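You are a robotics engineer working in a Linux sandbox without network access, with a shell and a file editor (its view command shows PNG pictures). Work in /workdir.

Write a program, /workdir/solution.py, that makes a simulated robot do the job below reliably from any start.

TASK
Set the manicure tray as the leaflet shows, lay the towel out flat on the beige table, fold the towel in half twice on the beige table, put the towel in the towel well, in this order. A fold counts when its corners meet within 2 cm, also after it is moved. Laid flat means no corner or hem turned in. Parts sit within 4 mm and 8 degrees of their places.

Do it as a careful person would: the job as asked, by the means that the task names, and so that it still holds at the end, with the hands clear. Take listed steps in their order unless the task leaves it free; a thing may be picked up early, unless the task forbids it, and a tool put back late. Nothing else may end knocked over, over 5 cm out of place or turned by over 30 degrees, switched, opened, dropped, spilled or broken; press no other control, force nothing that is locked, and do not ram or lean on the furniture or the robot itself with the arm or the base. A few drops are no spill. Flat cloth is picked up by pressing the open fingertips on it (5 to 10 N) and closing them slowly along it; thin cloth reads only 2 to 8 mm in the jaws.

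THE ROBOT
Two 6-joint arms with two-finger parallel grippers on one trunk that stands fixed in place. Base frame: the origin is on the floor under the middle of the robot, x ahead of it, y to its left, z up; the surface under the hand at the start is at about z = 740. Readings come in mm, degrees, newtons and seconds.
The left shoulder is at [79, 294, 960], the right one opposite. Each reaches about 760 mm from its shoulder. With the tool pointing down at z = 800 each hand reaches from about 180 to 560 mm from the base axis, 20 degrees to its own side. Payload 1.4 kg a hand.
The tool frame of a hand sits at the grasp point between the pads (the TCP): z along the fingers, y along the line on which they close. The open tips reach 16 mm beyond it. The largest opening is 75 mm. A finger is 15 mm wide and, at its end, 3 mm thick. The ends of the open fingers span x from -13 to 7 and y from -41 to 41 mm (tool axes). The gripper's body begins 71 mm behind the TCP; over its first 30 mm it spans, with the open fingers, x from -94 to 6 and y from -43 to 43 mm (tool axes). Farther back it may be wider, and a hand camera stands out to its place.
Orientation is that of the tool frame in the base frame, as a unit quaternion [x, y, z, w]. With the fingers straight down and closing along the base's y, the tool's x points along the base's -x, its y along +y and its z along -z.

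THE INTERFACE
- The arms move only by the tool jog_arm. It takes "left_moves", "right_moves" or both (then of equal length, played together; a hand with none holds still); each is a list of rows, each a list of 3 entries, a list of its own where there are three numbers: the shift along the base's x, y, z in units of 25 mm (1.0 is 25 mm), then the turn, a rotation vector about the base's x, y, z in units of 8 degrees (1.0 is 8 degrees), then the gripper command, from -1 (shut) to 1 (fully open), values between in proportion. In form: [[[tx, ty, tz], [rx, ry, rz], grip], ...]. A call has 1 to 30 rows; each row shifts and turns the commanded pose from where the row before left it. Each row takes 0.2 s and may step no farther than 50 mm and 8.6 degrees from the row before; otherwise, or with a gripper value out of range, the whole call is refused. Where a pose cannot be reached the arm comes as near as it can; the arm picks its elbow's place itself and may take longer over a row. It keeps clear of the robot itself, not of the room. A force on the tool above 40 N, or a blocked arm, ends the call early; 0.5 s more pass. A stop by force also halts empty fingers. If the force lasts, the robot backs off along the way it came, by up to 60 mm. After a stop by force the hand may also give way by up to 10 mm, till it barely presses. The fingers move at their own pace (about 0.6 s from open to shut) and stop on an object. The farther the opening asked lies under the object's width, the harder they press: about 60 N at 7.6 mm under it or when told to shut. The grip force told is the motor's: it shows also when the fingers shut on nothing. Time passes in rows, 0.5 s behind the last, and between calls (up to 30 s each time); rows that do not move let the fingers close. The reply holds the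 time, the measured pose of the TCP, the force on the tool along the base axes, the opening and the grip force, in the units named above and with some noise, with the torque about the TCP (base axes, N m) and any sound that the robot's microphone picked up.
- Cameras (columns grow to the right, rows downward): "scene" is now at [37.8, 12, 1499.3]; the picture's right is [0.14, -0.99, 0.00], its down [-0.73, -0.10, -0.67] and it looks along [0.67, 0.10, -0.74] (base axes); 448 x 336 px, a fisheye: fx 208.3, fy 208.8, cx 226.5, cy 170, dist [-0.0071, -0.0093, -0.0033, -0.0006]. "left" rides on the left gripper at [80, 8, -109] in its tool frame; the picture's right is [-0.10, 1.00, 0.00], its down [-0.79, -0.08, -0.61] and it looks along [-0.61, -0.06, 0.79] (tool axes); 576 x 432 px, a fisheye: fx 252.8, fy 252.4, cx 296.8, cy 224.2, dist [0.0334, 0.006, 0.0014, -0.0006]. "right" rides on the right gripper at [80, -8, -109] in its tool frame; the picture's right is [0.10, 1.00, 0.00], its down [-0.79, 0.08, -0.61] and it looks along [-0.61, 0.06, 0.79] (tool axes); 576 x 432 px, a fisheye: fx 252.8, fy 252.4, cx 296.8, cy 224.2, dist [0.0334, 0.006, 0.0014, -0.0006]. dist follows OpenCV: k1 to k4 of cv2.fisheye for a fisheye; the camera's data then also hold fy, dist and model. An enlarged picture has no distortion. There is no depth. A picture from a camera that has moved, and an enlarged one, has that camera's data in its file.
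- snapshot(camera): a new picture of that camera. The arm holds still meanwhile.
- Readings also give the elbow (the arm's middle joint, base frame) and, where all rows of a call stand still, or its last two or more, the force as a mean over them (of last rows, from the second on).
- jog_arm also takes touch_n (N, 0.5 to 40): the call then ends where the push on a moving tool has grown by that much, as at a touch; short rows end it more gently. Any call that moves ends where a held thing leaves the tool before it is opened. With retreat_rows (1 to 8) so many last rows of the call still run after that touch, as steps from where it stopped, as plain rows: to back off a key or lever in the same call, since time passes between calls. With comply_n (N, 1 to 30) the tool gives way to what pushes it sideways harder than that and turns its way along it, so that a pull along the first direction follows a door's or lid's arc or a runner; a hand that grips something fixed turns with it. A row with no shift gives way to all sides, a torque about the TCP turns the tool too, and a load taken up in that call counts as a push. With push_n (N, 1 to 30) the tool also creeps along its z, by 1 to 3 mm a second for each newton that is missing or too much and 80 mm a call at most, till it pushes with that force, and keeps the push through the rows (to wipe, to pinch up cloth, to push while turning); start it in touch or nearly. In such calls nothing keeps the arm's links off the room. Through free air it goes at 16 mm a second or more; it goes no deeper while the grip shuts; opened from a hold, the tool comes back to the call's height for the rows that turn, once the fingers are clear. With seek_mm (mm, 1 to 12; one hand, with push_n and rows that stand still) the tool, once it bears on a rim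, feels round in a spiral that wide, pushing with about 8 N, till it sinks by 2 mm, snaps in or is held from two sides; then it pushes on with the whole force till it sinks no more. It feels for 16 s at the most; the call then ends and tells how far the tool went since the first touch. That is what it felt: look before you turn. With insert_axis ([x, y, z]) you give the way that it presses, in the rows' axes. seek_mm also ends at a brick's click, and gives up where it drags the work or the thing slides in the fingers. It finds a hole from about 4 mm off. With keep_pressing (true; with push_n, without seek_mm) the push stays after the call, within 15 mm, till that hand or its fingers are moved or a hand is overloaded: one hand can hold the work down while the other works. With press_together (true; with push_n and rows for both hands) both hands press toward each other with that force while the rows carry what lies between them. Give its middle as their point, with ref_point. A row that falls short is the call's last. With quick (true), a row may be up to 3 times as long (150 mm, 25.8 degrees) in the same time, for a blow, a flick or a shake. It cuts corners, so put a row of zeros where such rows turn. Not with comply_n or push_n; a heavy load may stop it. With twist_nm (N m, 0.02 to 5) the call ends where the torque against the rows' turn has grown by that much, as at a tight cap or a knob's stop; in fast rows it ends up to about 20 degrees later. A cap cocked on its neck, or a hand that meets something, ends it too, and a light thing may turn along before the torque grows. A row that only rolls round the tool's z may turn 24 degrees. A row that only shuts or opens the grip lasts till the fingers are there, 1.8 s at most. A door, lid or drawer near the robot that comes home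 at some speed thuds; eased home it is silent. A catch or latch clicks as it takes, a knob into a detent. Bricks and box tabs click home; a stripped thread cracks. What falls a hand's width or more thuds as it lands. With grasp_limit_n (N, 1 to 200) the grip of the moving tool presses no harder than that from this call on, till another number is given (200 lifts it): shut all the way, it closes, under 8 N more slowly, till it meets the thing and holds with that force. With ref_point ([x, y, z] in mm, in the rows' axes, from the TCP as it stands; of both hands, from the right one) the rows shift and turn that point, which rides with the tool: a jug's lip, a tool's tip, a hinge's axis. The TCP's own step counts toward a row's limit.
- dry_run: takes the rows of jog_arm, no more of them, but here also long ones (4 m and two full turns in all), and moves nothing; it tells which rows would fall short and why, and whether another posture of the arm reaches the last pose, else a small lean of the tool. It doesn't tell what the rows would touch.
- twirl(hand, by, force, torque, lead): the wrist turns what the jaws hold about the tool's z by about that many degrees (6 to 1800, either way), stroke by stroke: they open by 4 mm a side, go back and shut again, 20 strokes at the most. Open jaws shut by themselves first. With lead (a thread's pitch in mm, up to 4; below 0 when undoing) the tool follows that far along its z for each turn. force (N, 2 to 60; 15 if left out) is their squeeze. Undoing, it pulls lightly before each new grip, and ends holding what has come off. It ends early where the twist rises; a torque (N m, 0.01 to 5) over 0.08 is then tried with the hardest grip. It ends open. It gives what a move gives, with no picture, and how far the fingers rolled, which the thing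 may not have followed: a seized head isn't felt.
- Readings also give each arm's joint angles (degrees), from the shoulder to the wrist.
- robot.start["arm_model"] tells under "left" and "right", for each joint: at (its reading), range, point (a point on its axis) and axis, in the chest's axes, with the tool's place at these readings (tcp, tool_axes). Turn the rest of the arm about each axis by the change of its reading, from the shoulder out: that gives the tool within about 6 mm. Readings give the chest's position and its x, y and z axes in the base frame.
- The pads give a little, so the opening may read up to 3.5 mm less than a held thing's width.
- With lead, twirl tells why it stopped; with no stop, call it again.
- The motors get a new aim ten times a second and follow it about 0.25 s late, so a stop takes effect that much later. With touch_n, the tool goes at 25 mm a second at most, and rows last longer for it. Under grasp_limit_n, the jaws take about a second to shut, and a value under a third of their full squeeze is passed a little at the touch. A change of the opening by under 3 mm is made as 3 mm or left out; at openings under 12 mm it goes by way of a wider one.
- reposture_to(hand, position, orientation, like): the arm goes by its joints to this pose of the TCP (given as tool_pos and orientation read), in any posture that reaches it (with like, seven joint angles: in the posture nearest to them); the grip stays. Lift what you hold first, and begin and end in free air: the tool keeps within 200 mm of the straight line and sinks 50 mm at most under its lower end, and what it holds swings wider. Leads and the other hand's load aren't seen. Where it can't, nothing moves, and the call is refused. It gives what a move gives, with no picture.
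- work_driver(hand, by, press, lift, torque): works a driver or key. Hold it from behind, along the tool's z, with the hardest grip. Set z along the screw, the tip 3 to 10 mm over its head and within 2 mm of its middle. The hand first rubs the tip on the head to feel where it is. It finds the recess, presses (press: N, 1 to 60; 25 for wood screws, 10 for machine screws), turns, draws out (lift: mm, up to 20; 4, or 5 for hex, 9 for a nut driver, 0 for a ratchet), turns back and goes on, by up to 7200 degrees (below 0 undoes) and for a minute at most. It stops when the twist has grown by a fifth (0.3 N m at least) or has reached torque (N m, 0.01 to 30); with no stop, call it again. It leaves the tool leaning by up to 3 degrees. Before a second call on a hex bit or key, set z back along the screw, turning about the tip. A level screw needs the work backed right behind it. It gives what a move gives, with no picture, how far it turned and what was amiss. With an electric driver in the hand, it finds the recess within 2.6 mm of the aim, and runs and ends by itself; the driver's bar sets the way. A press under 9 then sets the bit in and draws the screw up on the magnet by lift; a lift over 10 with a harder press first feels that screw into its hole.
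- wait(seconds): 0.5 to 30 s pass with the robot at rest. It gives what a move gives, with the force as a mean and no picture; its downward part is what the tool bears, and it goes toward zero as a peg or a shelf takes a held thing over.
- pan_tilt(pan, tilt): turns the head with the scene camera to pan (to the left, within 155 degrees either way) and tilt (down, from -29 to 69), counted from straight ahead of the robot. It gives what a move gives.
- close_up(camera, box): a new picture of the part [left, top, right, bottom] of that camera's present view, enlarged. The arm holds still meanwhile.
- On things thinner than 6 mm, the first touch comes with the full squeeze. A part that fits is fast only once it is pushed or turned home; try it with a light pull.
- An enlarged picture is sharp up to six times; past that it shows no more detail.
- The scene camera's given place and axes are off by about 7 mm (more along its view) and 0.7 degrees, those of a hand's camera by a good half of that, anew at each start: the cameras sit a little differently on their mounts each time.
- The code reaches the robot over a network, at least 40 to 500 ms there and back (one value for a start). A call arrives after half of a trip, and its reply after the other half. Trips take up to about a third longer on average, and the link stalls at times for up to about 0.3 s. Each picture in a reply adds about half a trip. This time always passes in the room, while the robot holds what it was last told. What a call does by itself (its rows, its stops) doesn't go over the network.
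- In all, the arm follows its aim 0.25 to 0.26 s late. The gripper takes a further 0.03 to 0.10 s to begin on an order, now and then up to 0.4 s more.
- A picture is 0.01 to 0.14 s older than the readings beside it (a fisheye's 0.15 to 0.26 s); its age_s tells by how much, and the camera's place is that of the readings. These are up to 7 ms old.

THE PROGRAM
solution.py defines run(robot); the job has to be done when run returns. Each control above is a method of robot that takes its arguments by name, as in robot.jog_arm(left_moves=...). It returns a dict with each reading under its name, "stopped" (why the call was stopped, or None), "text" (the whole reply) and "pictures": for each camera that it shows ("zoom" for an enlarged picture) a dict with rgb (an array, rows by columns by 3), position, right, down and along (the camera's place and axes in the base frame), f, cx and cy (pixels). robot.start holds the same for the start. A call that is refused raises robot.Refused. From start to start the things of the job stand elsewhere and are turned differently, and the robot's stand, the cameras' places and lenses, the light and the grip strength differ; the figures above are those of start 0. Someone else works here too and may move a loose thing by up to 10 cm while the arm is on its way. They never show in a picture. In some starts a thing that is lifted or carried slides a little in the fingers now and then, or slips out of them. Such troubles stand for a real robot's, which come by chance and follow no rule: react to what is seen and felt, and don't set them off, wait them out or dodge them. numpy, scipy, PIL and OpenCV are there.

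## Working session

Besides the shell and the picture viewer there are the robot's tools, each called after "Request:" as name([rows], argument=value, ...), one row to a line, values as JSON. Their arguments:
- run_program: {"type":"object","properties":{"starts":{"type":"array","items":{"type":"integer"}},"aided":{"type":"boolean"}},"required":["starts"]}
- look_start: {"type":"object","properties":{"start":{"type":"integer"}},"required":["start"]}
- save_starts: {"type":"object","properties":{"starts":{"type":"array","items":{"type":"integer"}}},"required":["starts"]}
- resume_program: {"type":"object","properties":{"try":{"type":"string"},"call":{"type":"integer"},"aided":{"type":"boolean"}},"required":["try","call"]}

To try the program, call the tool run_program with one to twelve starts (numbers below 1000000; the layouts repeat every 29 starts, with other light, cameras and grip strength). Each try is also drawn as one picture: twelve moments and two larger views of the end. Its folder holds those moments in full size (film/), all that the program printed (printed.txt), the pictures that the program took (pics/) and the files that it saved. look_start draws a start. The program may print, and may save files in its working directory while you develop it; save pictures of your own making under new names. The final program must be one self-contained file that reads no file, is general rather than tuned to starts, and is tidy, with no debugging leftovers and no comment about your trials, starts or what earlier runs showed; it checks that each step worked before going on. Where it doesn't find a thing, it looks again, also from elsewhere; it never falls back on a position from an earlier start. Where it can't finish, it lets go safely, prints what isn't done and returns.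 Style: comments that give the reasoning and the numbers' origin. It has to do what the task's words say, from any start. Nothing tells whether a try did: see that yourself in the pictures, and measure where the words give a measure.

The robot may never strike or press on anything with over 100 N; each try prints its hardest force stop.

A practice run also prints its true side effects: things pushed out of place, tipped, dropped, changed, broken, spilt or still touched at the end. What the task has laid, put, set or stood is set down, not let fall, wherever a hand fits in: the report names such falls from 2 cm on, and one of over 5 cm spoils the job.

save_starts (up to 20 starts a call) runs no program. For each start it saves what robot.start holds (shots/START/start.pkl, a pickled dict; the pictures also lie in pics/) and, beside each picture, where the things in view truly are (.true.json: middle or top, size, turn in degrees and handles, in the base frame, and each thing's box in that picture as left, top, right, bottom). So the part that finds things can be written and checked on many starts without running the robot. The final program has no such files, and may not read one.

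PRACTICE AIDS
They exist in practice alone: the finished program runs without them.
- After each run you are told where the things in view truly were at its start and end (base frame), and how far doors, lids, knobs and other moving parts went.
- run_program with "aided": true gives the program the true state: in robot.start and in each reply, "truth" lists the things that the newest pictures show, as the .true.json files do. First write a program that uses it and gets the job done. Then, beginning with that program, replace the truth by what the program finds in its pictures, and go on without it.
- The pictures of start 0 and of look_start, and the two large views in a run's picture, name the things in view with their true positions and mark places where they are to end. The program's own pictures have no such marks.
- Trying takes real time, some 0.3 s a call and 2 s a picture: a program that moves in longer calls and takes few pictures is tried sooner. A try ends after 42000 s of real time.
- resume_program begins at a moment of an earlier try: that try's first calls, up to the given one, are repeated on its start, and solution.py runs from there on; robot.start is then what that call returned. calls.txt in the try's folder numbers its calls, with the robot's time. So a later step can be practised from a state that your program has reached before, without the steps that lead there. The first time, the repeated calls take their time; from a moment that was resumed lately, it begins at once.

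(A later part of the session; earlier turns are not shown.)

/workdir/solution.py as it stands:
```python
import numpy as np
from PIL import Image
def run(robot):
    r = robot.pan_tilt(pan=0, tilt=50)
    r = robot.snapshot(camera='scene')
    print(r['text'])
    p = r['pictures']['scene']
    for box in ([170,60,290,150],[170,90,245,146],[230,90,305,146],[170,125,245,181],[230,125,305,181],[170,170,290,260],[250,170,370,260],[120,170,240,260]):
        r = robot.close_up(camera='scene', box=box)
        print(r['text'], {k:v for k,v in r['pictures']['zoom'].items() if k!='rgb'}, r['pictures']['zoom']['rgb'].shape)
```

Request:
run_program(starts=[0], aided=true)

```text
start 0: the program ran to its end; ended at 2 s after 10 calls; force stops 0; side effects: none; picture: runs/004_start0/film.png
truly, at the start (base frame, mm): manicure tray middle [425.0, 16.0, 752.0], turned -89.0 degrees; hand lotion bottle middle [605.0, -326.0, 768.0], turned -117.0 degrees; cleanser bottle middle [430.0, -504.0, 782.0], turned 74.0 degrees; shine block middle [542.0, -382.0, 782.0], turned 152.0 degrees; salon file middle [522.0, -215.0, 805.0], turned -90.0 degrees; soaking cup middle [308.0, -430.0, 761.0], turned -95.0 degrees; cuticle cream jar middle [244.0, -225.0, 766.0], turned -176.0 degrees; dappen pot middle [470.0, -406.0, 758.0], turned 161.0 degrees; cuticle pusher middle [375.0, -295.0, 806.0], turned -90.0 degrees; towel middle [410.0, 228.0, 764.0], its own corners [[500.0, 294.0, 744.0], [417.0, 238.0, 743.0], [254.0, 177.0, 750.0], [454.0, 303.0, 762.0]], 28% lying open; beige table top [627.0, -390.0, 740.0], turned -90.0 degrees; towel well top [363.0, 15.0, 746.0], turned -89.0 degrees; manicure board middle [410.0, -255.0, 754.0], turned -90.0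 degrees
truly, at the end (base frame, mm): manicure tray middle [425.0, 16.0, 752.0], turned -89.0 degrees; hand lotion bottle middle [605.0, -326.0, 768.0], turned -117.0 degrees; cleanser bottle middle [430.0, -504.0, 782.0], turned 74.0 degrees; shine block middle [542.0, -382.0, 782.0], turned 152.0 degrees; salon file middle [522.0, -215.0, 805.0], turned -90.0 degrees; soaking cup middle [308.0, -430.0, 761.0], turned -95.0 degrees; cuticle cream jar middle [244.0, -225.0, 766.0], turned -176.0 degrees; dappen pot middle [470.0, -406.0, 758.0], turned 161.0 degrees; cuticle pusher middle [375.0, -295.0, 806.0], turned -90.0 degrees; towel middle [410.0, 228.0, 764.0], its own corners [[500.0, 294.0, 744.0], [417.0, 238.0, 743.0], [254.0, 177.0, 750.0], [454.0, 303.0, 762.0]], 28% lying open; beige table top [627.0, -390.0, 740.0], turned -90.0 degrees; towel well top [363.0, 15.0, 746.0], turned -89.0 degrees; manicure board middle [410.0, -255.0, 754.0], turned -90.0 degrees
rray([-7.e-04, -1.e+00,  0.e+00]), 'down': array([-7.660e-01,  5.000e-04, -6.429e-01]), 'along': array([ 6.429e-01, -4.000e-04, -7.660e-01]), 'f': 678.6, 'cx': 209.8, 'cy': 462.3, 'age_s': 0.182} (448, 448, 3)
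5.55 times; it has an f, cx and cy of its own {'position': array([ 3.6300e+01, -1.0000e-01,  1.4959e+03]), 'right': array([-7.e-04, -1.e+00,  0.e+00]), 'down': array([-7.660e-01,  5.000e-04, -6.429e-01]), 'along': array([ 6.429e-01, -4.000e-04, -7.660e-01]), 'f': 1156.0, 'cx': 339.5, 'cy': 530.4, 'age_s': 0.156} (448, 448, 3)
5.34 times; it has an f, cx and cy of its own {'position': array([ 3.6300e+01, -1.0000e-01,  1.4959e+03]), 'right': array([-7.e-04, -1.e+00,  0.e+00]), 'down': array([-7.660e-01,  5.000e-04, -6.429e-01]), 'along': array([ 6.429e-01, -4.000e-04, -7.660e-01]), 'f': 1113.3, 'cx': -18.9, 'cy': 525.5, 'age_s': 0.176} (448, 448, 3)
5.76 times; it has an f, cx and cy of its own {'position': array([ 3.6300e+01, -1.0000e-01,  1.4959e+03]), 'right': array([-7.e-04, -1.e+00,  0.e+00]), 'down': array([-7.660e-01,  5.000e-04, -6.429e-01]), 'along': array([ 6.429e-01, -4.000e-04, -7.660e-01]), 'f': 1200.0, 'cx': 339.3, 'cy': 326.1, 'age_s': 0.182} (448, 448, 3)
5.57 times; it has an f, cx and cy of its own {'position': array([ 3.6300e+01, -1.0000e-01,  1.4959e+03]), 'right': array([-7.e-04, -1.e+00,  0.e+00]), 'down': array([-7.660e-01,  5.000e-04, -6.429e-01]), 'along': array([ 6.429e-01, -4.000e-04, -7.660e-01]), 'f': 1159.8, 'cx': -19.7, 'cy': 325.4, 'age_s': 0.179} (448, 448, 3)
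3.38 times; it has an f, cx and cy of its own {'position': array([ 3.6300e+01, -1.0000e-01,  1.4959e+03]), 'right': array([-7.e-04, -1.e+00,  0.e+00]), 'down': array([-7.660e-01,  5.000e-04, -6.429e-01]), 'along': array([ 6.429e-01, -4.000e-04, -7.660e-01]), 'f': 704.1, 'cx': 209.9, 'cy': 55.6, 'age_s': 0.155} (448, 448, 3)
2.70 times; it has an f, cx and cy of its own {'position': array([ 3.6300e+01, -1.0000e-01,  1.4959e+03]), 'right': array([-7.e-04, -1.e+00,  0.e+00]), 'down': array([-7.660e-01,  5.000e-04, -6.429e-01]), 'along': array([ 6.429e-01, -4.000e-04, -7.660e-01]), 'f': 562.0, 'cx': -63.7, 'cy': 63.7, 'age_s': 0.185} (448, 448, 3)
3.17 times; it has an f, cx and cy of its own {'position': array([ 3.6300e+01, -1.0000e-01,  1.4959e+03]), 'right': array([-7.e-04, -1.e+00,  0.e+00]), 'down': array([-7.660e-01,  5.000e-04, -6.429e-01]), 'along': array([ 6.429e-01, -4.000e-04, -7.660e-01]), 'f': 661.1, 'cx': 402.2, 'cy': 54.3, 'age_s': 0.182} (448, 448, 3)
```

```bash
cd /workdir; ls runs/004_start0 runs/004_start0/*/; cat runs/004_start0/calls.txt; head -30 runs/004_start0/printed.txt | cut -c1-300; cat > tools/mont.py <<'E'
import sys
from PIL import Image
out=sys.argv[1]; nc=int(sys.argv[2]); sc=float(sys.argv[3]); fs=sys.argv[4:]
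ims=[Image.open(f).convert('RGB') for f in fs]
ims=[i.resize((int(i.width*sc),int(i.height*sc)),Image.LANCZOS) if sc!=1 else i for i in ims]
w=max(i.width for i in ims);h=max(i.height for i in ims)
W=Image.new('RGB',(w*nc,h*((len(ims)+nc-1)//nc)))
for k,i in enumerate(ims): W.paste(i,(w*(k%nc),h*(k//nc)))
W.save(out)
E
python3 tools/mont.py v/a.png 3 1 runs/004_start0/pics/*zoom*.png
```

```text
runs/004_start0:
calls.txt
film
film.png
pics
printed.txt
solution.py

runs/004_start0/film/:
00_0s.png
01_0s.png
02_0s.png
03_1s.png
04_1s.png
05_1s.png
06_1s.png
07_1s.png
08_1s.png
09_2s.png
10_2s.png
11_2s.png

runs/004_start0/pics/:
000_left.json
000_left.png
000_right.json
000_right.png
000_scene.json
000_scene.png
002_scene.json
002_scene.png
003_zoom.json
003_zoom.png
004_zoom.json
004_zoom.png
005_zoom.json
005_zoom.png
006_zoom.json
006_zoom.png
007_zoom.json
007_zoom.png
008_zoom.json
008_zoom.png
009_zoom.json
009_zoom.png
010_zoom.json
010_zoom.png
1 1.2 s pan_tilt
2 1.2 s snapshot
3 1.4 s close_up
4 1.5 s close_up
5 1.6 s close_up
6 1.8 s close_up
7 1.9 s close_up
8 2.0 s close_up
9 2.1 s close_up
10 2.3 s close_up
taken
3.26 times; it has an f, cx and cy of its own {'position': array([ 3.6300e+01, -1.0000e-01,  1.4959e+03]), 'right': array([-7.e-04, -1.e+00,  0.e+00]), 'down': array([-7.660e-01,  5.000e-04, -6.429e-01]), 'along': array([ 6.429e-01, -4.000e-04, -7.660e-01]), 'f': 678.6, 'cx': 209.8, 'cy': 462.3, 'ag
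5.55 times; it has an f, cx and cy of its own {'position': array([ 3.6300e+01, -1.0000e-01,  1.4959e+03]), 'right': array([-7.e-04, -1.e+00,  0.e+00]), 'down': array([-7.660e-01,  5.000e-04, -6.429e-01]), 'along': array([ 6.429e-01, -4.000e-04, -7.660e-01]), 'f': 1156.0, 'cx': 339.5, 'cy': 530.4, 'a
5.34 times; it has an f, cx and cy of its own {'position': array([ 3.6300e+01, -1.0000e-01,  1.4959e+03]), 'right': array([-7.e-04, -1.e+00,  0.e+00]), 'down': array([-7.660e-01,  5.000e-04, -6.429e-01]), 'along': array([ 6.429e-01, -4.000e-04, -7.660e-01]), 'f': 1113.3, 'cx': -18.9, 'cy': 525.5, 'a
5.76 times; it has an f, cx and cy of its own {'position': array([ 3.6300e+01, -1.0000e-01,  1.4959e+03]), 'right': array([-7.e-04, -1.e+00,  0.e+00]), 'down': array([-7.660e-01,  5.000e-04, -6.429e-01]), 'along': array([ 6.429e-01, -4.000e-04, -7.660e-01]), 'f': 1200.0, 'cx': 339.3, 'cy': 326.1, 'a
5.57 times; it has an f, cx and cy of its own {'position': array([ 3.6300e+01, -1.0000e-01,  1.4959e+03]), 'right': array([-7.e-04, -1.e+00,  0.e+00]), 'down': array([-7.660e-01,  5.000e-04, -6.429e-01]), 'along': array([ 6.429e-01, -4.000e-04, -7.660e-01]), 'f': 1159.8, 'cx': -19.7, 'cy': 325.4, 'a
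3.38 times; it has an f, cx and cy of its own {'position': array([ 3.6300e+01, -1.0000e-01,  1.4959e+03]), 'right': array([-7.e-04, -1.e+00,  0.e+00]), 'down': array([-7.660e-01,  5.000e-04, -6.429e-01]), 'along': array([ 6.429e-01, -4.000e-04, -7.660e-01]), 'f': 704.1, 'cx': 209.9, 'cy': 55.6, 'age
2.70 times; it has an f, cx and cy of its own {'position': array([ 3.6300e+01, -1.0000e-01,  1.4959e+03]), 'right': array([-7.e-04, -1.e+00,  0.e+00]), 'down': array([-7.660e-01,  5.000e-04, -6.429e-01]), 'along': array([ 6.429e-01, -4.000e-04, -7.660e-01]), 'f': 562.0, 'cx': -63.7, 'cy': 63.7, 'age
3.17 times; it has an f, cx and cy of its own {'position': array([ 3.6300e+01, -1.0000e-01,  1.4959e+03]), 'right': array([-7.e-04, -1.e+00,  0.e+00]), 'down': array([-7.660e-01,  5.000e-04, -6.429e-01]), 'along': array([ 6.429e-01, -4.000e-04, -7.660e-01]), 'f': 661.1, 'cx': 402.2, 'cy': 54.3, 'age
```

View /workdir/v/a.png

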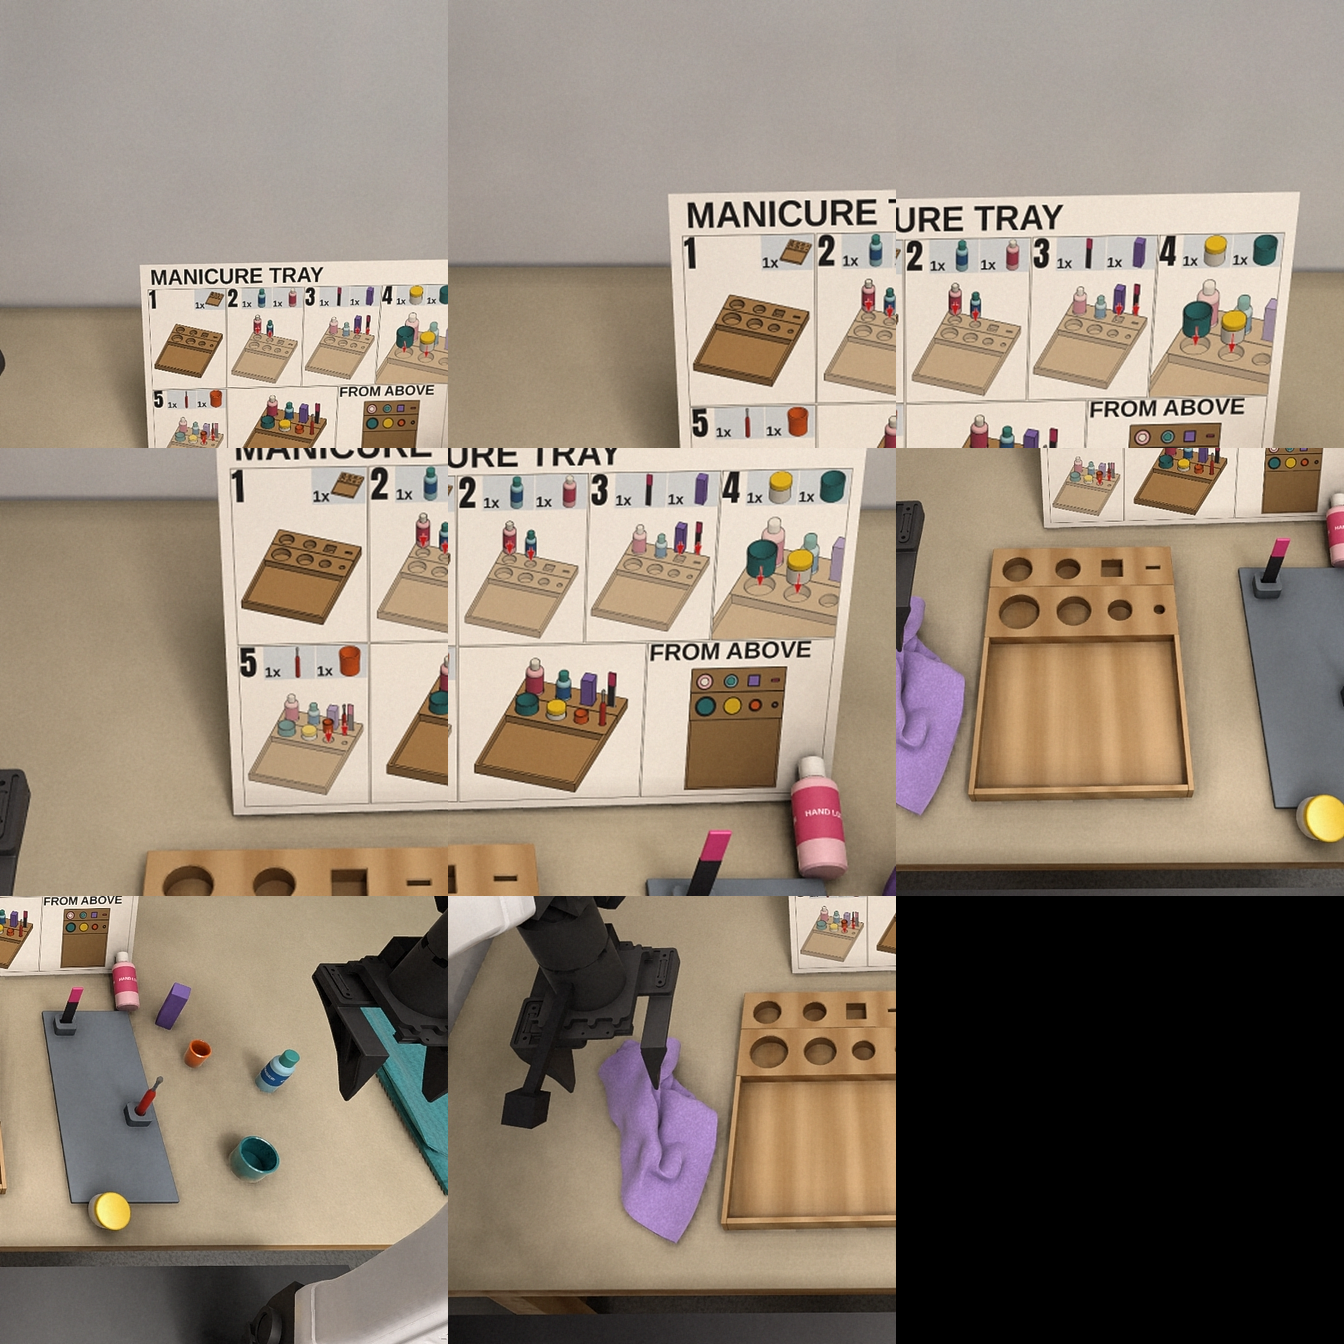

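```bash
cd /workdir; cat > tools/kin0.py <<'E'
import pickle, numpy as np
from scipy.spatial.transform import Rotation as R
np.set_printoptions(precision=2,suppress=True,linewidth=150)
def fk(m,q):
    pts=[np.array(p,float) for p in m['point']]; ax=[np.array(a,float) for a in m['axis']]
    tcp=np.array(m['tcp'],float); T=np.array(m['tool_axes']).T
    for i in range(7):
        if i==2: continue
        r=R.from_rotvec(ax[i]/np.linalg.norm(ax[i])*np.radians(q[i]-m['at'][i])).as_matrix()
        for j in range(i+1,7):
            pts[j]=pts[i]+r@(pts[j]-pts[i]); ax[j]=r@ax[j]
        tcp=pts[i]+r@(tcp-pts[i]); T=r@T
    return pts,ax,tcp,T
for s in (0,1,7):
  d=pickle.load(open(f'shots/{s}/start.pkl','rb'))
  for h in ('left','right'):
    pts,ax,tcp,T=fk(d['arm_model'][h],[0,0,0,90,90,90,0])
    print(s,h); print(np.c_[np.array(pts),np.array(ax)]); print(tcp,T.ravel())
E
python3 tools/kin0.py | head -60; python3 - <<'E'
import pickle,numpy as np
for s in range(0,32,3):
    d=pickle.load(open(f'/workdir/shots/{s}/start.pkl','rb'))
    print(s,d['left_tool_pos'],d['right_tool_pos'],d['head pan, tilt'],d['chest position'],[ (p['f'],p['cx'],p['cy'],p['dist'][0]) for p in d['pictures'].values()])
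E
```

```text
0 left
[[ 60.   300.   -40.9    0.     0.    -1.  ]
 [ 79.97 300.02  -0.    -0.     1.     0.  ]
 [ 79.97 300.02  -0.     0.     0.     0.  ]
 [ 79.99 300.01 264.02  -0.     1.     0.  ]
 [324.98 299.98 324.    -0.     1.     0.  ]
 [364.52 300.01 250.     1.     0.     0.  ]
 [325.07 299.98 214.7   -0.    -0.     1.  ]]
[281.06 300.    83.73] [-1. -0.  0. -0.  1.  0. -0.  0. -1.]
0 right
[[  60.   -300.    -40.9     0.      0.      1.  ]
 [  79.95 -299.99   -0.     -0.      1.      0.  ]
 [  79.95 -299.99   -0.      0.      0.      0.  ]
 [  80.01 -300.    264.03   -0.      1.     -0.  ]
 [ 325.03 -299.94  324.     -0.      1.     -0.  ]
 [ 364.57 -299.98  249.97   -1.     -0.     -0.  ]
 [ 325.06 -300.01  214.69   -0.      0.     -1.  ]]
[ 281.05 -299.95   83.68] [-1.  0. -0.  0.  1.  0. -0.  0. -1.]
1 left
[[ 60.   300.   -40.9    0.     0.    -1.  ]
 [ 79.97 299.97  -0.     0.     1.     0.  ]
 [ 79.97 299.97  -0.     0.     0.     0.  ]
 [ 80.01 299.99 263.98   0.     1.    -0.  ]
 [325.02 299.9  323.96   0.     1.    -0.  ]
 [364.5  299.96 250.04   1.    -0.     0.  ]
 [325.04 299.97 214.66   0.    -0.     1.  ]]
[280.99 300.    83.74] [-1.  0. -0.  0.  1.  0.  0.  0. -1.]
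1 right
[[  60.   -300.    -40.9     0.      0.      1.  ]
 [  79.95 -299.97    0.     -0.      1.      0.  ]
 [  79.95 -299.97    0.      0.      0.      0.  ]
 [  80.01 -299.92  263.99   -0.      1.     -0.  ]
 [ 324.96 -300.    324.03   -0.      1.     -0.  ]
 [ 364.48 -299.95  250.02   -1.     -0.      0.  ]
 [ 324.97 -300.03  214.71   -0.      0.     -1.  ]]
[ 280.95 -299.98   83.66] [-1.  0. -0. -0.  1.  0.  0. -0. -1.]
7 left
[[ 60.   300.   -40.9    0.     0.    -1.  ]
 [ 79.96 300.02   0.    -0.     1.     0.  ]
 [ 79.96 300.02   0.     0.     0.     0.  ]
 [ 79.98 299.97 263.98  -0.     1.    -0.  ]
 [325.05 299.96 324.04  -0.     1.    -0.  ]
 [364.51 300.   249.99   1.     0.     0.  ]
 [324.99 300.01 214.74  -0.     0.     1.  ]]
[281.02 300.05  83.69] [-1. -0.  0. -0.  1. -0. -0. -0. -1.]
7 right
[[  60.   -300.    -40.9     0.      0.      1.  ]
 [  80.01 -300.03    0.     -0.      1.      0.  ]
 [  80.01 -300.03    0.      0.      0.      0.  ]
 [  79.96 -300.01  264.03   -0.      1.     -0.  ]
 [ 324.97 -299.92  323.99   -0.      1.     -0.  ]
 [ 364.54 -300.    250.02   -1.     -0.     -0.  ]
 [ 325.01 -300.02  214.69    0.      0.     -1.  ]]
[ 281.02 -299.99   83.69] [-1.  0.  0.  0.  1.  0. -0. -0. -1.]
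0 [335.1, 209.3, 962.6] [278.0, -442.5, 1020.7] [8.2, 47.6] [-0.1, -0.0, 960.0] [(208.3, 226.5, 170.0, np.float64(-0.0071)), (252.8, 296.8, 224.2, np.float64(0.0334)), (252.8, 296.8, 224.2, np.float64(0.0334))]
3 [348.0, 188.6, 962.2] [263.2, -462.2, 960.2] [-3.3, 42.5] [0.1, 0.0, 960.1] [(208.3, 226.5, 170.0, np.float64(-0.0071)), (252.8, 296.8, 224.2, np.float64(0.0334)), (252.8, 296.8, 224.2, np.float64(0.0334))]
6 [323.6, 230.5, 1007.5] [277.6, -432.9, 958.8] [15.0, 68.8] [0.1, 0.1, 959.9] [(208.3, 226.5, 170.0, np.float64(-0.0071)), (252.8, 296.8, 224.2, np.float64(0.0334)), (252.8, 296.8, 224.2, np.float64(0.0334))]
9 [314.0, 108.5, 963.2] [267.2, -460.1, 1005.5] [-21.2, 68.8] [0.1, -0.0, 960.2] [(208.3, 226.5, 170.0, np.float64(-0.0071)), (252.8, 296.8, 224.2, np.float64(0.0334)), (252.8, 296.8, 224.2, np.float64(0.0334))]
12 [302.5, 138.3, 1013.7] [258.9, -464.1, 1014.1] [-0.8, 46.6] [-0.1, 0.1, 960.1] [(208.3, 226.5, 170.0, np.float64(-0.0071)), (252.8, 296.8, 224.2, np.float64(0.0334)), (252.8, 296.8, 224.2, np.float64(0.0334))]
15 [303.3, 135.5, 963.2] [260.8, -468.7, 999.7] [-9.7, 40.6] [-0.0, 0.1, 960.2] [(208.3, 226.5, 170.0, np.float64(-0.0071)), (252.8, 296.8, 224.2, np.float64(0.0334)), (252.8, 296.8, 224.2, np.float64(0.0334))]
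18 [261.8, 79.5, 986.8] [247.4, -478.0, 960.3] [-30.1, 68.8] [0.1, 0.0, 959.9] [(208.3, 226.5, 170.0, np.float64(-0.0071)), (252.8, 296.8, 224.2, np.float64(0.0334)), (252.8, 296.8, 224.2, np.float64(0.0334))]
21 [286.7, 170.4, 985.1] [280.0, -435.0, 960.6] [7.1, 65.8] [-0.1, 0.1, 960.1] [(208.3, 226.5, 170.0, np.float64(-0.0071)), (252.8, 296.8, 224.2, np.float64(0.0334)), (252.8, 296.8, 224.2, np.float64(0.0334))]
24 [287.7, 169.5, 1015.9] [277.6, -437.7, 959.2] [9.9, 68.8] [0.0, -0.0, 959.9] [(208.3, 226.5, 170.0, np.float64(-0.0071)), (252.8, 296.8, 224.2, np.float64(0.0334)), (252.8, 296.8, 224.2, np.float64(0.0334))]
27 [279.3, 184.9, 1003.1] [286.8, -423.3, 959.5] [-7.5, 68.8] [0.0, 0.1, 960.2] [(208.3, 226.5, 170.0, np.float64(-0.0071)), (252.8, 296.8, 224.2, np.float64(0.0334)), (252.8, 296.8, 224.2, np.float64(0.0334))]
30 [318.0, 93.0, 963.5] [254.1, -467.2, 982.7] [1.8, 68.8] [0.0, -0.0, 960.3] [(208.3, 226.5, 170.0, np.float64(-0.0071)), (252.8, 296.8, 224.2, np.float64(0.0334)), (252.8, 296.8, 224.2, np.float64(0.0334))]
```

View /workdir/runs/004_start0/film.png

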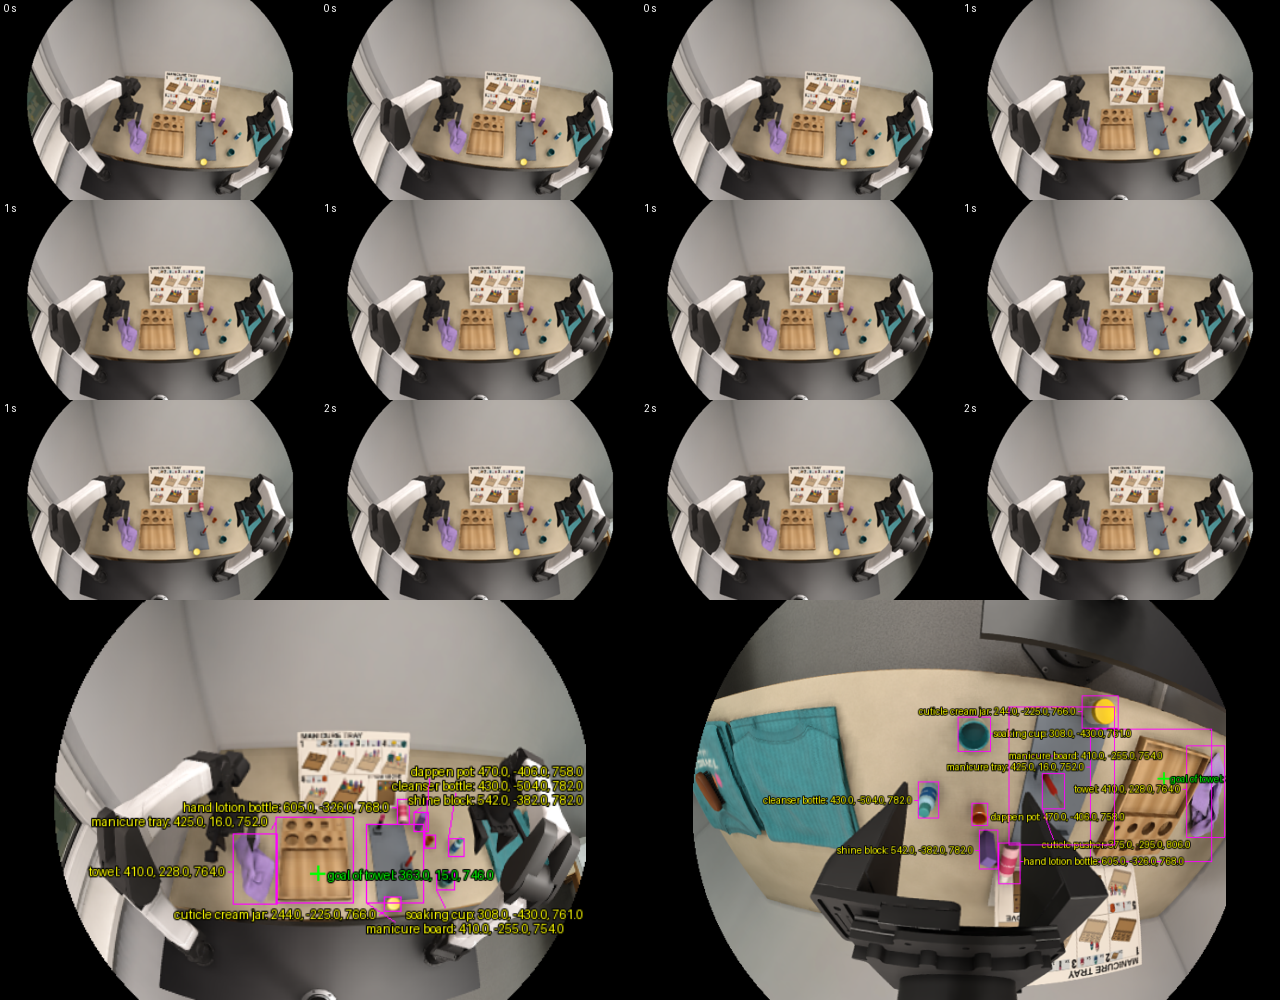

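```bash
cd /workdir; mkdir -p src; cat > src/a_geom.py <<'E'
import math
import time

import cv2
import numpy as np
from scipy import ndimage, optimize
from scipy.spatial.transform import Rotation

TABLE_Z = 740.0
UP = np.array([0.0, 0.0, 1.0])
DOWN_TOOL = np.diag([-1.0, 1.0, -1.0])      # fingers down, closing along the base's y


def unit(v):
    v = np.asarray(v, float)
    return v / (np.linalg.norm(v) + 1e-12)


def rot(vec):
    """Rotation matrix of a rotation vector in radians."""
    return cv2.Rodrigues(np.asarray(vec, float).reshape(3, 1))[0]


def rotvec(R):
    return Rotation.from_matrix(R).as_rotvec()


def rx(deg):
    c, s = math.cos(math.radians(deg)), math.sin(math.radians(deg))
    return np.array([[1, 0, 0], [0, c, -s], [0, s, c]])


def ry(deg):
    c, s = math.cos(math.radians(deg)), math.sin(math.radians(deg))
    return np.array([[c, 0, s], [0, 1, 0], [-s, 0, c]])


def rz(deg):
    c, s = math.cos(math.radians(deg)), math.sin(math.radians(deg))
    return np.array([[c, -s, 0], [s, c, 0], [0, 0, 1]])


def wrap(deg, period=360.0):
    return (deg + period / 2) % period - period / 2


def tool_R(yaw=0.0, pitch=0.0, roll=0.0):
    """Tool axes: fingers down, tipped outward by pitch and sideways by roll, then turned by yaw."""
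    return rz(yaw) @ ry(-pitch) @ rx(roll) @ DOWN_TOOL


# Link lengths and joint ranges are those of robot.start["arm_model"], moved to
# the posture in which the upper arm stands upright and the tool points down.
SIDE = {"left": 1.0, "right": -1.0}
UPPER_ARM = 264.0
FOREARM = np.array([245.0, 0.0, 60.0])
WRIST_DROP = 74.0
TCP_FROM_WRIST = np.array([44.0, 0.0, 166.3])
JOINT_LOW = np.array([-148.0, -88.0, -88.0, -178.0, -88.0, -118.0])
JOINT_HIGH = np.array([148.0, 118.0, 85.0, -2.0, 88.0, 118.0])


def joints_of(hand, reading):
    """Six angles about the base's own axes from the seven that are read."""
    s = SIDE[hand]
    return np.array([-s * reading[0], reading[1], reading[3] - 90, reading[4] - 90,
                     s * (reading[5] - 90), s * reading[6]])


def forward(hand, q, links=False):
    R = rz(q[0])
    shoulder = np.array([60.0, 300.0 * SIDE[hand], 960.0]) + R[:, 0] * 20.0
    R = R @ ry(q[1])
    elbow = shoulder + R[:, 2] * UPPER_ARM
    R = R @ ry(q[2])
    pitch_joint = elbow + R @ FOREARM
    R = R @ ry(q[3])
    wrist = pitch_joint - R[:, 2] * WRIST_DROP
    R = R @ rx(q[4]) @ rz(q[5]) @ DOWN_TOOL
    p = wrist + R @ TCP_FROM_WRIST
    return (p, R, [shoulder, elbow, pitch_joint, wrist]) if links else (p, R)


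def inverse(hand, p, R):
    """Joint angles (elbow up) for a tool pose, or None if it lies too far away."""
    w = p - R @ TCP_FROM_WRIST - np.array([60.0, 300.0 * SIDE[hand], 960.0])
    q1 = math.degrees(math.atan2(w[1], w[0]))
    M = rz(-q1) @ R @ DOWN_TOOL
    q5 = math.degrees(math.asin(max(-1.0, min(1.0, -M[1, 2]))))
    pitch = math.atan2(M[0, 2], M[2, 2])
    q6 = math.degrees(math.atan2(M[1, 0], M[1, 1]))
    r = math.hypot(w[0], w[1]) - 20.0 + WRIST_DROP * math.sin(pitch)
    z = w[2] + WRIST_DROP * math.cos(pitch)
    fore, d = math.hypot(FOREARM[0], FOREARM[2]), math.hypot(r, z)
    c = (d * d - UPPER_ARM ** 2 - fore ** 2) / (2 * UPPER_ARM * fore)
    if abs(c) > 1:
        return None
    bend = math.acos(c)
    q2 = math.degrees(math.atan2(r, z) - math.atan2(fore * math.sin(bend), UPPER_ARM + fore * c))
    q3 = math.degrees(bend - math.atan2(FOREARM[0], FOREARM[2]))
    return np.array([q1, q2, q3, math.degrees(pitch) - q2 - q3, q5, q6])


def reach_margin(hand, p, R):
    """Degrees to the nearest joint limit; negative if the pose cannot be reached."""
    q = inverse(hand, p, R)
    if q is None:
        return -90.0
    straight = q[2] + math.degrees(math.atan2(FOREARM[0], FOREARM[2]))
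    return float(min((q - JOINT_LOW).min(), (JOINT_HIGH - q).min(), (straight - 14.0) / 2))
E
cat > tools/t1.py <<'E'
import sys,pickle; sys.path.insert(0,'src')
from a_geom import *
for s in range(5):
  d=pickle.load(open(f'shots/{s}/start.pkl','rb'))
  for h in SIDE:
    q=joints_of(h,d['arm_model'][h]['at']); p,R=forward(h,q)
    R2=Rotation.from_quat(d[h+'_orientation']).as_matrix()
    print(np.round(p-d[h+'_tool_pos'],1),np.round(np.degrees(rotvec(R@R2.T)),2),np.abs(inverse(h,p,R)-q).max())
for z,pt in ((755,0),(850,0),(950,0),(755,30)):
  print('z',z,'pitch',pt,'(left arm, tool yaw radial)')
  for x in range(800,150,-50):
    row=''
    for y in range(600,-450,-50):
        yaw=math.degrees(math.atan2(y-300,x-60))
        row+='%4d'%max(-9,reach_margin('left',np.array([x,y,z]),tool_R(yaw,pt)))
    print('%4d'%x,row)
  print('    ',''.join('%4d'%y for y in range(600,-450,-50)))
E
python3 tools/t1.py
```

```text
[-0.1  0.1 -0.2] [-0.03 -0.04 -0.01] 2.4424906541753444e-14
[0.2 0.1 0. ] [-0.02  0.04  0.1 ] 6.838973831690964e-14
[-0.1  0.1 -0. ] [ 0.1  -0.08  0.05] 4.796163466380676e-14
[ 0.3 -0.  -0.1] [-0.05  0.05  0.02] 3.552713678800501e-15
[-0.2  0.3 -0.2] [-0.02  0.01  0.05] 1.4210854715202004e-14
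[0.3 0.  0.2] [ 0.02 -0.03 -0.04] 3.375077994860476e-14
[ 0.   0.2 -0. ] [-0.02 -0.01  0.01] 1.4210854715202004e-14
[0.2 0.  0.1] [0.04 0.07 0.01] 2.4868995751603507e-14
[-0.2 -0.1 -0.1] [0.06 0.08 0.02] 2.842170943040401e-14
[ 0.2  0.3 -0. ] [-0.05 -0.01 -0.05] 2.1316282072803006e-14
z 755 pitch 0 (left arm, tool yaw radial)
 800   -9  -9  -9  -9  -9  -9  -9  -9  -9  -9  -9  -9  -9  -9  -9  -9  -9  -9  -9  -9  -9
 750   -9  -9  -9  -9  -9  -9  -9  -9  -9  -9  -9  -9  -9  -9  -9  -9  -9  -9  -9  -9  -9
 700   -9  -9  -9  -9  -9  -9  -9  -9  -9  -9  -9  -9  -9  -9  -9  -9  -9  -9  -9  -9  -9
 650   -9  -9  -9  -9  -9  -9  -9  -9  -9  -9  -9  -9  -9  -9  -9  -9  -9  -9  -9  -9  -9
 600   -9  -9  -9  -9  -9  -9  -9  -9  -9  -9  -9  -9  -9  -9  -9  -9  -9  -9  -9  -9  -9
 550   -9  -9  -9  -9  -9  -9  -3  -9  -9  -9  -9  -9  -9  -9  -9  -9  -9  -9  -9  -9  -9
 500   -9  -9   2  11  15  17  18  17  15  11   2  -9  -9  -9  -9  -9  -9  -9  -9  -9  -9
 450   -9  11  19  23  26  28  29  28  26  23  19  11  -9  -9  -9  -9  -9  -9  -9  -9  -9
 400   14  22  28  32  35  37  37  37  35  32  28  22  14   0  -9  -9  -9  -9  -9  -9  -9
 350   23  30  35  39  42  44  45  44  42  39  35  30  23  14  -9  -9  -9  -9  -9  -9  -9
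 300   30  36  42  46  48  44  43  44  48  46  42  36  30  22  10  -9  -9  -9  -9  -9  -9
 250   35  41  47  43  36  32  30  32  36  43  47  41  35  27  17  -1  -9  -9  -9  -9  -9
 200   39  45  44  34  26  21  19  21  26  34  44  45  39  31  22   8  -9  -9  -9  -9  -9
      600 550 500 450 400 350 300 250 200 150 100  50   0 -50-100-150-200-250-300-350-400
z 850 pitch 0 (left arm, tool yaw radial)
 800   -9  -9  -9  -9  -9  -9  -9  -9  -9  -9  -9  -9  -9  -9  -9  -9  -9  -9  -9  -9  -9
 750   -9  -9  -9  -9  -9  -9  -9  -9  -9  -9  -9  -9  -9  -9  -9  -9  -9  -9  -9  -9  -9
 700   -9  -9  -9  -9  -9  -9  -9  -9  -9  -9  -9  -9  -9  -9  -9  -9  -9  -9  -9  -9  -9
 650   -9  -9  -9  -9  -9  -9  -9  -9  -9  -9  -9  -9  -9  -9  -9  -9  -9  -9  -9  -9  -9
 600   -9  -9  -9  -9  -9  -9  -9  -9  -9  -9  -9  -9  -9  -9  -9  -9  -9  -9  -9  -9  -9
 550   -9  -9  -9  -9  -9  -9  -9  -9  -9  -9  -9  -9  -9  -9  -9  -9  -9  -9  -9  -9  -9
 500   -9  -9  -9   4  10  13  14  13  10   4  -9  -9  -9  -9  -9  -9  -9  -9  -9  -9  -9
 450   -9   5  14  19  23  25  25  25  23  19  14   5  -9  -9  -9  -9  -9  -9  -9  -9  -9
 400    9  18  24  29  32  33  34  33  32  29  24  18   9  -9  -9  -9  -9  -9  -9  -9  -9
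 350   19  27  32  36  38  39  39  39  38  36  32  27  19   9  -9  -9  -9  -9  -9  -9  -9
 300   26  33  37  40  41  42  42  42  41  40  37  33  26  18   3  -9  -9  -9  -9  -9  -9
 250   32  37  40  42  43  40  39  40  43  42  40  37  32  24  13  -9  -9  -9  -9  -9  -9
 200   35  39  42  42  35  30  29  30  35  42  42  39  35  28  18   0  -9  -9  -9  -9  -9
      600 550 500 450 400 350 300 250 200 150 100  50   0 -50-100-150-200-250-300-350-400
z 950 pitch 0 (left arm, tool yaw radial)
 800   -9  -9  -9  -9  -9  -9  -9  -9  -9  -9  -9  -9  -9  -9  -9  -9  -9  -9  -9  -9  -9
 750   -9  -9  -9  -9  -9  -9  -9  -9  -9  -9  -9  -9  -9  -9  -9  -9  -9  -9  -9  -9  -9
 700   -9  -9  -9  -9  -9  -9  -9  -9  -9  -9  -9  -9  -9  -9  -9  -9  -9  -9  -9  -9  -9
 650   -9  -9  -9  -9  -9  -9  -9  -9  -9  -9  -9  -9  -9  -9  -9  -9  -9  -9  -9  -9  -9
 600   -9  -9  -9  -9  -9  -9  -9  -9  -9  -9  -9  -9  -9  -9  -9  -9  -9  -9  -9  -9  -9
 550   -9  -9  -9  -9  -9  -9  -9  -9  -9  -9  -9  -9  -9  -9  -9  -9  -9  -9  -9  -9  -9
 500   -9  -9  -9  -9  -9  -9  -9  -9  -9  -9  -9  -9  -9  -9  -9  -9  -9  -9  -9  -9  -9
 450   -9  -9  -9   0   3   6   6   6   3   0  -9  -9  -9  -9  -9  -9  -9  -9  -9  -9  -9
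 400   -9  -1   5   9  12  13  13  13  12   9   5  -1  -9  -9  -9  -9  -9  -9  -9  -9  -9
 350    0   7  12  15  16  17  17  17  16  15  12   7   0  -9  -9  -9  -9  -9  -9  -9  -9
 300    7  13  16  18  18  19  19  19  18  18  16  13   7  -2  -9  -9  -9  -9  -9  -9  -9
 250   12  16  18  19  19  19  18  19  19  19  18  16  12   4  -9  -9  -9  -9  -9  -9  -9
 200   14  17  19  19  18  16  16  16  18  19  19  17  14   8  -2  -9  -9  -9  -9  -9  -9
      600 550 500 450 400 350 300 250 200 150 100  50   0 -50-100-150-200-250-300-350-400
z 755 pitch 30 (left arm, tool yaw radial)
 800   -9  -9  -9  -9  -9  -9  -9  -9  -9  -9  -9  -9  -9  -9  -9  -9  -9  -9  -9  -9  -9
 750   -9  -9  -9  -9  -9  -9  -9  -9  -9  -9  -9  -9  -9  -9  -9  -9  -9  -9  -9  -9  -9
 700   -9  -9  -9  -9  -9  -9  -9  -9  -9  -9  -9  -9  -9  -9  -9  -9  -9  -9  -9  -9  -9
 650   -9  -9  -9   3   8  11  11  11   8   3  -9  -9  -9  -9  -9  -9  -9  -9  -9  -9  -9
 600   -9  10  16  20  22  24  24  24  22  20  16  10  -9  -9  -9  -9  -9  -9  -9  -9  -9
 550   16  22  27  30  32  33  34  33  32  30  27  22  16   7  -9  -9  -9  -9  -9  -9  -9
 500   26  31  35  38  40  41  41  41  40  38  35  31  26  19  10  -9  -9  -9  -9  -9  -9
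 450   33  38  42  45  47  48  48  48  47  45  42  38  33  28  20   9  -9  -9  -9  -9  -9
 400   39  44  48  44  40  37  36  37  40  44  48  44  39  34  27  19   5  -9  -9  -9  -9
 350   45  47  39  33  28  25  24  25  28  33  39  47  45  39  33  25  15  -9  -9  -9  -9
 300   47  38  29  22  17  13  12  13  17  22  29  38  47  44  37  30  21   7  -9  -9  -9
 250   40  30  20  13   6   2   1   2   6  13  20  30  40  47  41  34  25  14  -9  -9  -9
 200   34  23  13   4  -2  -7  -8  -7  -2   4  13  23  34  45  44  37  28  18  -2  -9  -9
      600 550 500 450 400 350 300 250 200 150 100  50   0 -50-100-150-200-250-300-350-400
```

```bash
cd /workdir; cat > exp1.py <<'E'
def run(robot):
    t0=time.time()
    r=robot.start
    def show(tag,r,h='left'):
        print(tag,round(time.time()-t0,1),r['time_s'],r[h+'_tool_pos'],np.round(np.degrees(rotvec(Rotation.from_quat(r[h+'_orientation']).as_matrix()@DOWN_TOOL)),1),r[h+'_contact_force'],r[h+'_opening'],r['stopped'],list(r.get('pictures',{})))
    show('s',r)
    Z=[0,0,0]
    r=robot.jog_arm(left_moves=[[Z,Z,1]]*3); show('still',r); print(r['text']); print(list(r))
    r=robot.jog_arm(left_moves=[[Z,Z,1]]*3); show('still',r)
    r=robot.jog_arm(left_moves=[[[0,1,0],Z,1]]*4); show('y100',r)
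    r=robot.jog_arm(left_moves=[[Z,Z,1]]*3); show('still',r)
    for i in range(3):
        r=robot.jog_arm(left_moves=[[[0,0,-1],Z,1]]); show('z-25',r)
    for i in range(8):
        r=robot.jog_arm(left_moves=[[[0,0,.04],Z,1]]); show('z+1',r)
    for i in range(8):
        r=robot.jog_arm(left_moves=[[[0.04,0,0],Z,1]]); show('x+1',r)
    for i in range(8):
        r=robot.jog_arm(left_moves=[[[0,-0.04,0],Z,1]]); show('y-1',r)
    for i in range(8):
        r=robot.jog_arm(left_moves=[[Z,[0,0.125,0],1]]); show('ry+1',r)
    r=robot.jog_arm(left_moves=[[[0,2,0],Z,1]]*2+[[[0,-2,0],Z,1]]*2); show('fast',r)
    r=robot.wait(seconds=1); show('wait',r)
    r=robot.jog_arm(left_moves=[[[0,1,0],Z,1]]*5+[[[0,0,-1],Z,1]]*4); show('y125',r)
    r=robot.jog_arm(left_moves=[[[0,0,-.2],Z,1]]*20,touch_n=4); show('touch',r); print(r['text'])
    r=robot.jog_arm(left_moves=[[Z,Z,1]]*3); show('still',r)
    r=robot.jog_arm(left_moves=[[Z,Z,1]]*6,push_n=7); show('push',r); print(r['text'])
    r=robot.jog_arm(left_moves=[[Z,Z,1-.2*i] for i in range(11)],push_n=7); show('push',r); print(r['text'])
    r=robot.jog_arm(left_moves=[[[0,0,1],Z,-1]]*2); show('up',r)
    r=robot.snapshot(camera='left'); show('snap',r); print(r.get('truth'))
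    print(robot.dry_run(left_moves=[[[20,0,0],Z,1]]))
E
cat src/a_geom.py exp1.py > solution.py
```

```text
(no output)
```

Request:
run_program(starts=[0], aided=true)

```text
start 0: the program crashed; ended at 48 s after 48 calls; force stops 0; side effects: none; picture: runs/005_start0/film.png
truly, at the start (base frame, mm): manicure tray middle [425.0, 16.0, 752.0], turned -89.0 degrees; hand lotion bottle middle [605.0, -326.0, 768.0], turned -117.0 degrees; cleanser bottle middle [430.0, -504.0, 782.0], turned 74.0 degrees; shine block middle [542.0, -382.0, 782.0], turned 152.0 degrees; salon file middle [522.0, -215.0, 805.0], turned -90.0 degrees; soaking cup middle [308.0, -430.0, 761.0], turned -95.0 degrees; cuticle cream jar middle [244.0, -225.0, 766.0], turned -176.0 degrees; dappen pot middle [470.0, -406.0, 758.0], turned 161.0 degrees; cuticle pusher middle [375.0, -295.0, 806.0], turned -90.0 degrees; towel middle [410.0, 228.0, 764.0], its own corners [[500.0, 294.0, 744.0], [417.0, 238.0, 743.0], [254.0, 177.0, 750.0], [454.0, 303.0, 762.0]], 28% lying open; beige table top [627.0, -390.0, 740.0], turned -90.0 degrees; towel well top [363.0, 15.0, 746.0], turned -89.0 degrees; manicure board middle [410.0, -255.0, 754.0], turned -90.0 degrees
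truly, at the end (base frame, mm): manicure tray middle [425.0, 16.0, 752.0], turned -89.0 degrees; hand lotion bottle middle [605.0, -326.0, 768.0], turned -117.0 degrees; cleanser bottle middle [430.0, -504.0, 782.0], turned 74.0 degrees; shine block middle [542.0, -382.0, 782.0], turned 152.0 degrees; salon file middle [522.0, -215.0, 805.0], turned -90.0 degrees; soaking cup middle [308.0, -430.0, 761.0], turned -95.0 degrees; cuticle cream jar middle [244.0, -225.0, 766.0], turned -176.0 degrees; dappen pot middle [470.0, -406.0, 758.0], turned 161.0 degrees; cuticle pusher middle [375.0, -295.0, 806.0], turned -90.0 degrees; towel middle [410.0, 228.0, 764.0], its own corners [[500.0, 294.0, 744.0], [417.0, 238.0, 743.0], [254.0, 177.0, 750.0], [454.0, 303.0, 762.0]], 28% lying open; beige table top [627.0, -390.0, 740.0], turned -90.0 degrees; towel well top [363.0, 15.0, 746.0], turned -89.0 degrees; manicure board middle [410.0, -255.0, 754.0], turned -90.0 degrees
0.1
left_joint angles: [-19.7, 41.3, 0.0, 104.2, 40.8, 92.2, -19.4]
left_elbow: [243.0, 365.0, 1158.1]
right_tool_pos: [278.2, -442.4, 1020.7]
right_orientation: [0.008, 1.0, -0.007, -0.003]
right_contact_force: [-0.2, -0.2, 0.7]
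right_mean force: [-0.08, -0.09, 0.02]
right_wrist_torque: [0.0, 0.02, 0.0]
right_opening: 75.0
right_gripper_force: 0.0
right_joint angles: [-28.1, 6.3, 0.0, 88.7, 84.9, 90.9, -27.2]
right_elbow: [103.1, -322.9, 1222.1]
left joints allow a turn about the tool's z of: [100.0, -140.0]
chest position: [-0.2, -0.1, 960.0]
chest axes: [[1.0, 0.0, 0.0001], [0.0, 1.0, 0.0001], [-0.0001, -0.0001, 1.0]]
head pan, tilt: [8.2, 47.6]
push 39.3 47.0 [351.2, 424.7, 756.6] [-0.5  6.2  0.2] [-0.5, 0.0, 8.4] 0.0 None []
time_s: 47.0
left_tool_pos: [351.2, 424.7, 756.6]
left_orientation: [-0.002, 0.999, -0.004, -0.054]
left_contact_force: [-0.5, 0.0, 8.4]
left_mean force: [-0.09, -0.82, 9.48]
left_wrist_torque: [-0.1, -0.02, -0.03]
left_opening: 0.0
left_gripper_force: 44.5
left_joint angles: [-19.7, 41.3, 0.0, 104.1, 40.6, 91.6, -19.4]
left_elbow: [243.0, 365.0, 1158.1]
right_tool_pos: [278.2, -442.4, 1020.7]
right_orientation: [0.008, 1.0, -0.007, -0.003]
right_contact_force: [0.0, -0.1, 0.0]
right_mean force: [-0.03, 0.02, -0.05]
right_wrist_torque: [0.0, -0.01, 0.0]
right_opening: 75.0
right_gripper_force: 0.0
right_joint angles: [-28.1, 6.3, 0.0, 88.7, 84.9, 90.9, -27.2]
right_elbow: [103.1, -322.9, 1222.1]
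left joints allow a turn about the tool's z of: [100.0, -140.0]
chest position: [-0.2, -0.1, 960.0]
chest axes: [[1.0, 0.0, 0.0001], [0.0, 1.0, 0.0001], [-0.0001, -0.0001, 1.0]]
head pan, tilt: [8.2, 47.6]
up 40.6 47.9 [344.8, 422.2, 780.4] [-0.9  7.3  0.2] [0.3, -0.2, -1.9] 0.0 None []
Traceback (most recent call last):
  File "solution.py", line 140, in run
    r=robot.snapshot(camera='left'); show('snap',r); print(r.get('truth'))
                                     ~~~~^^^^^^^^^^
  File "solution.py", line 115, in show
    print(tag,round(time.time()-t0,1),r['time_s'],r[h+'_tool_pos'],np.round(np.degrees(rotvec(Rotation.from_quat(r[h+'_orientation']).as_matrix()@DOWN_TOOL)),1),r[h+'_contact_force'],r[h+'_opening'],r['stopped'],list(r.get('pictures',{})))
                                      ~^^^^^^^^^^
KeyError: 'time_s'
```

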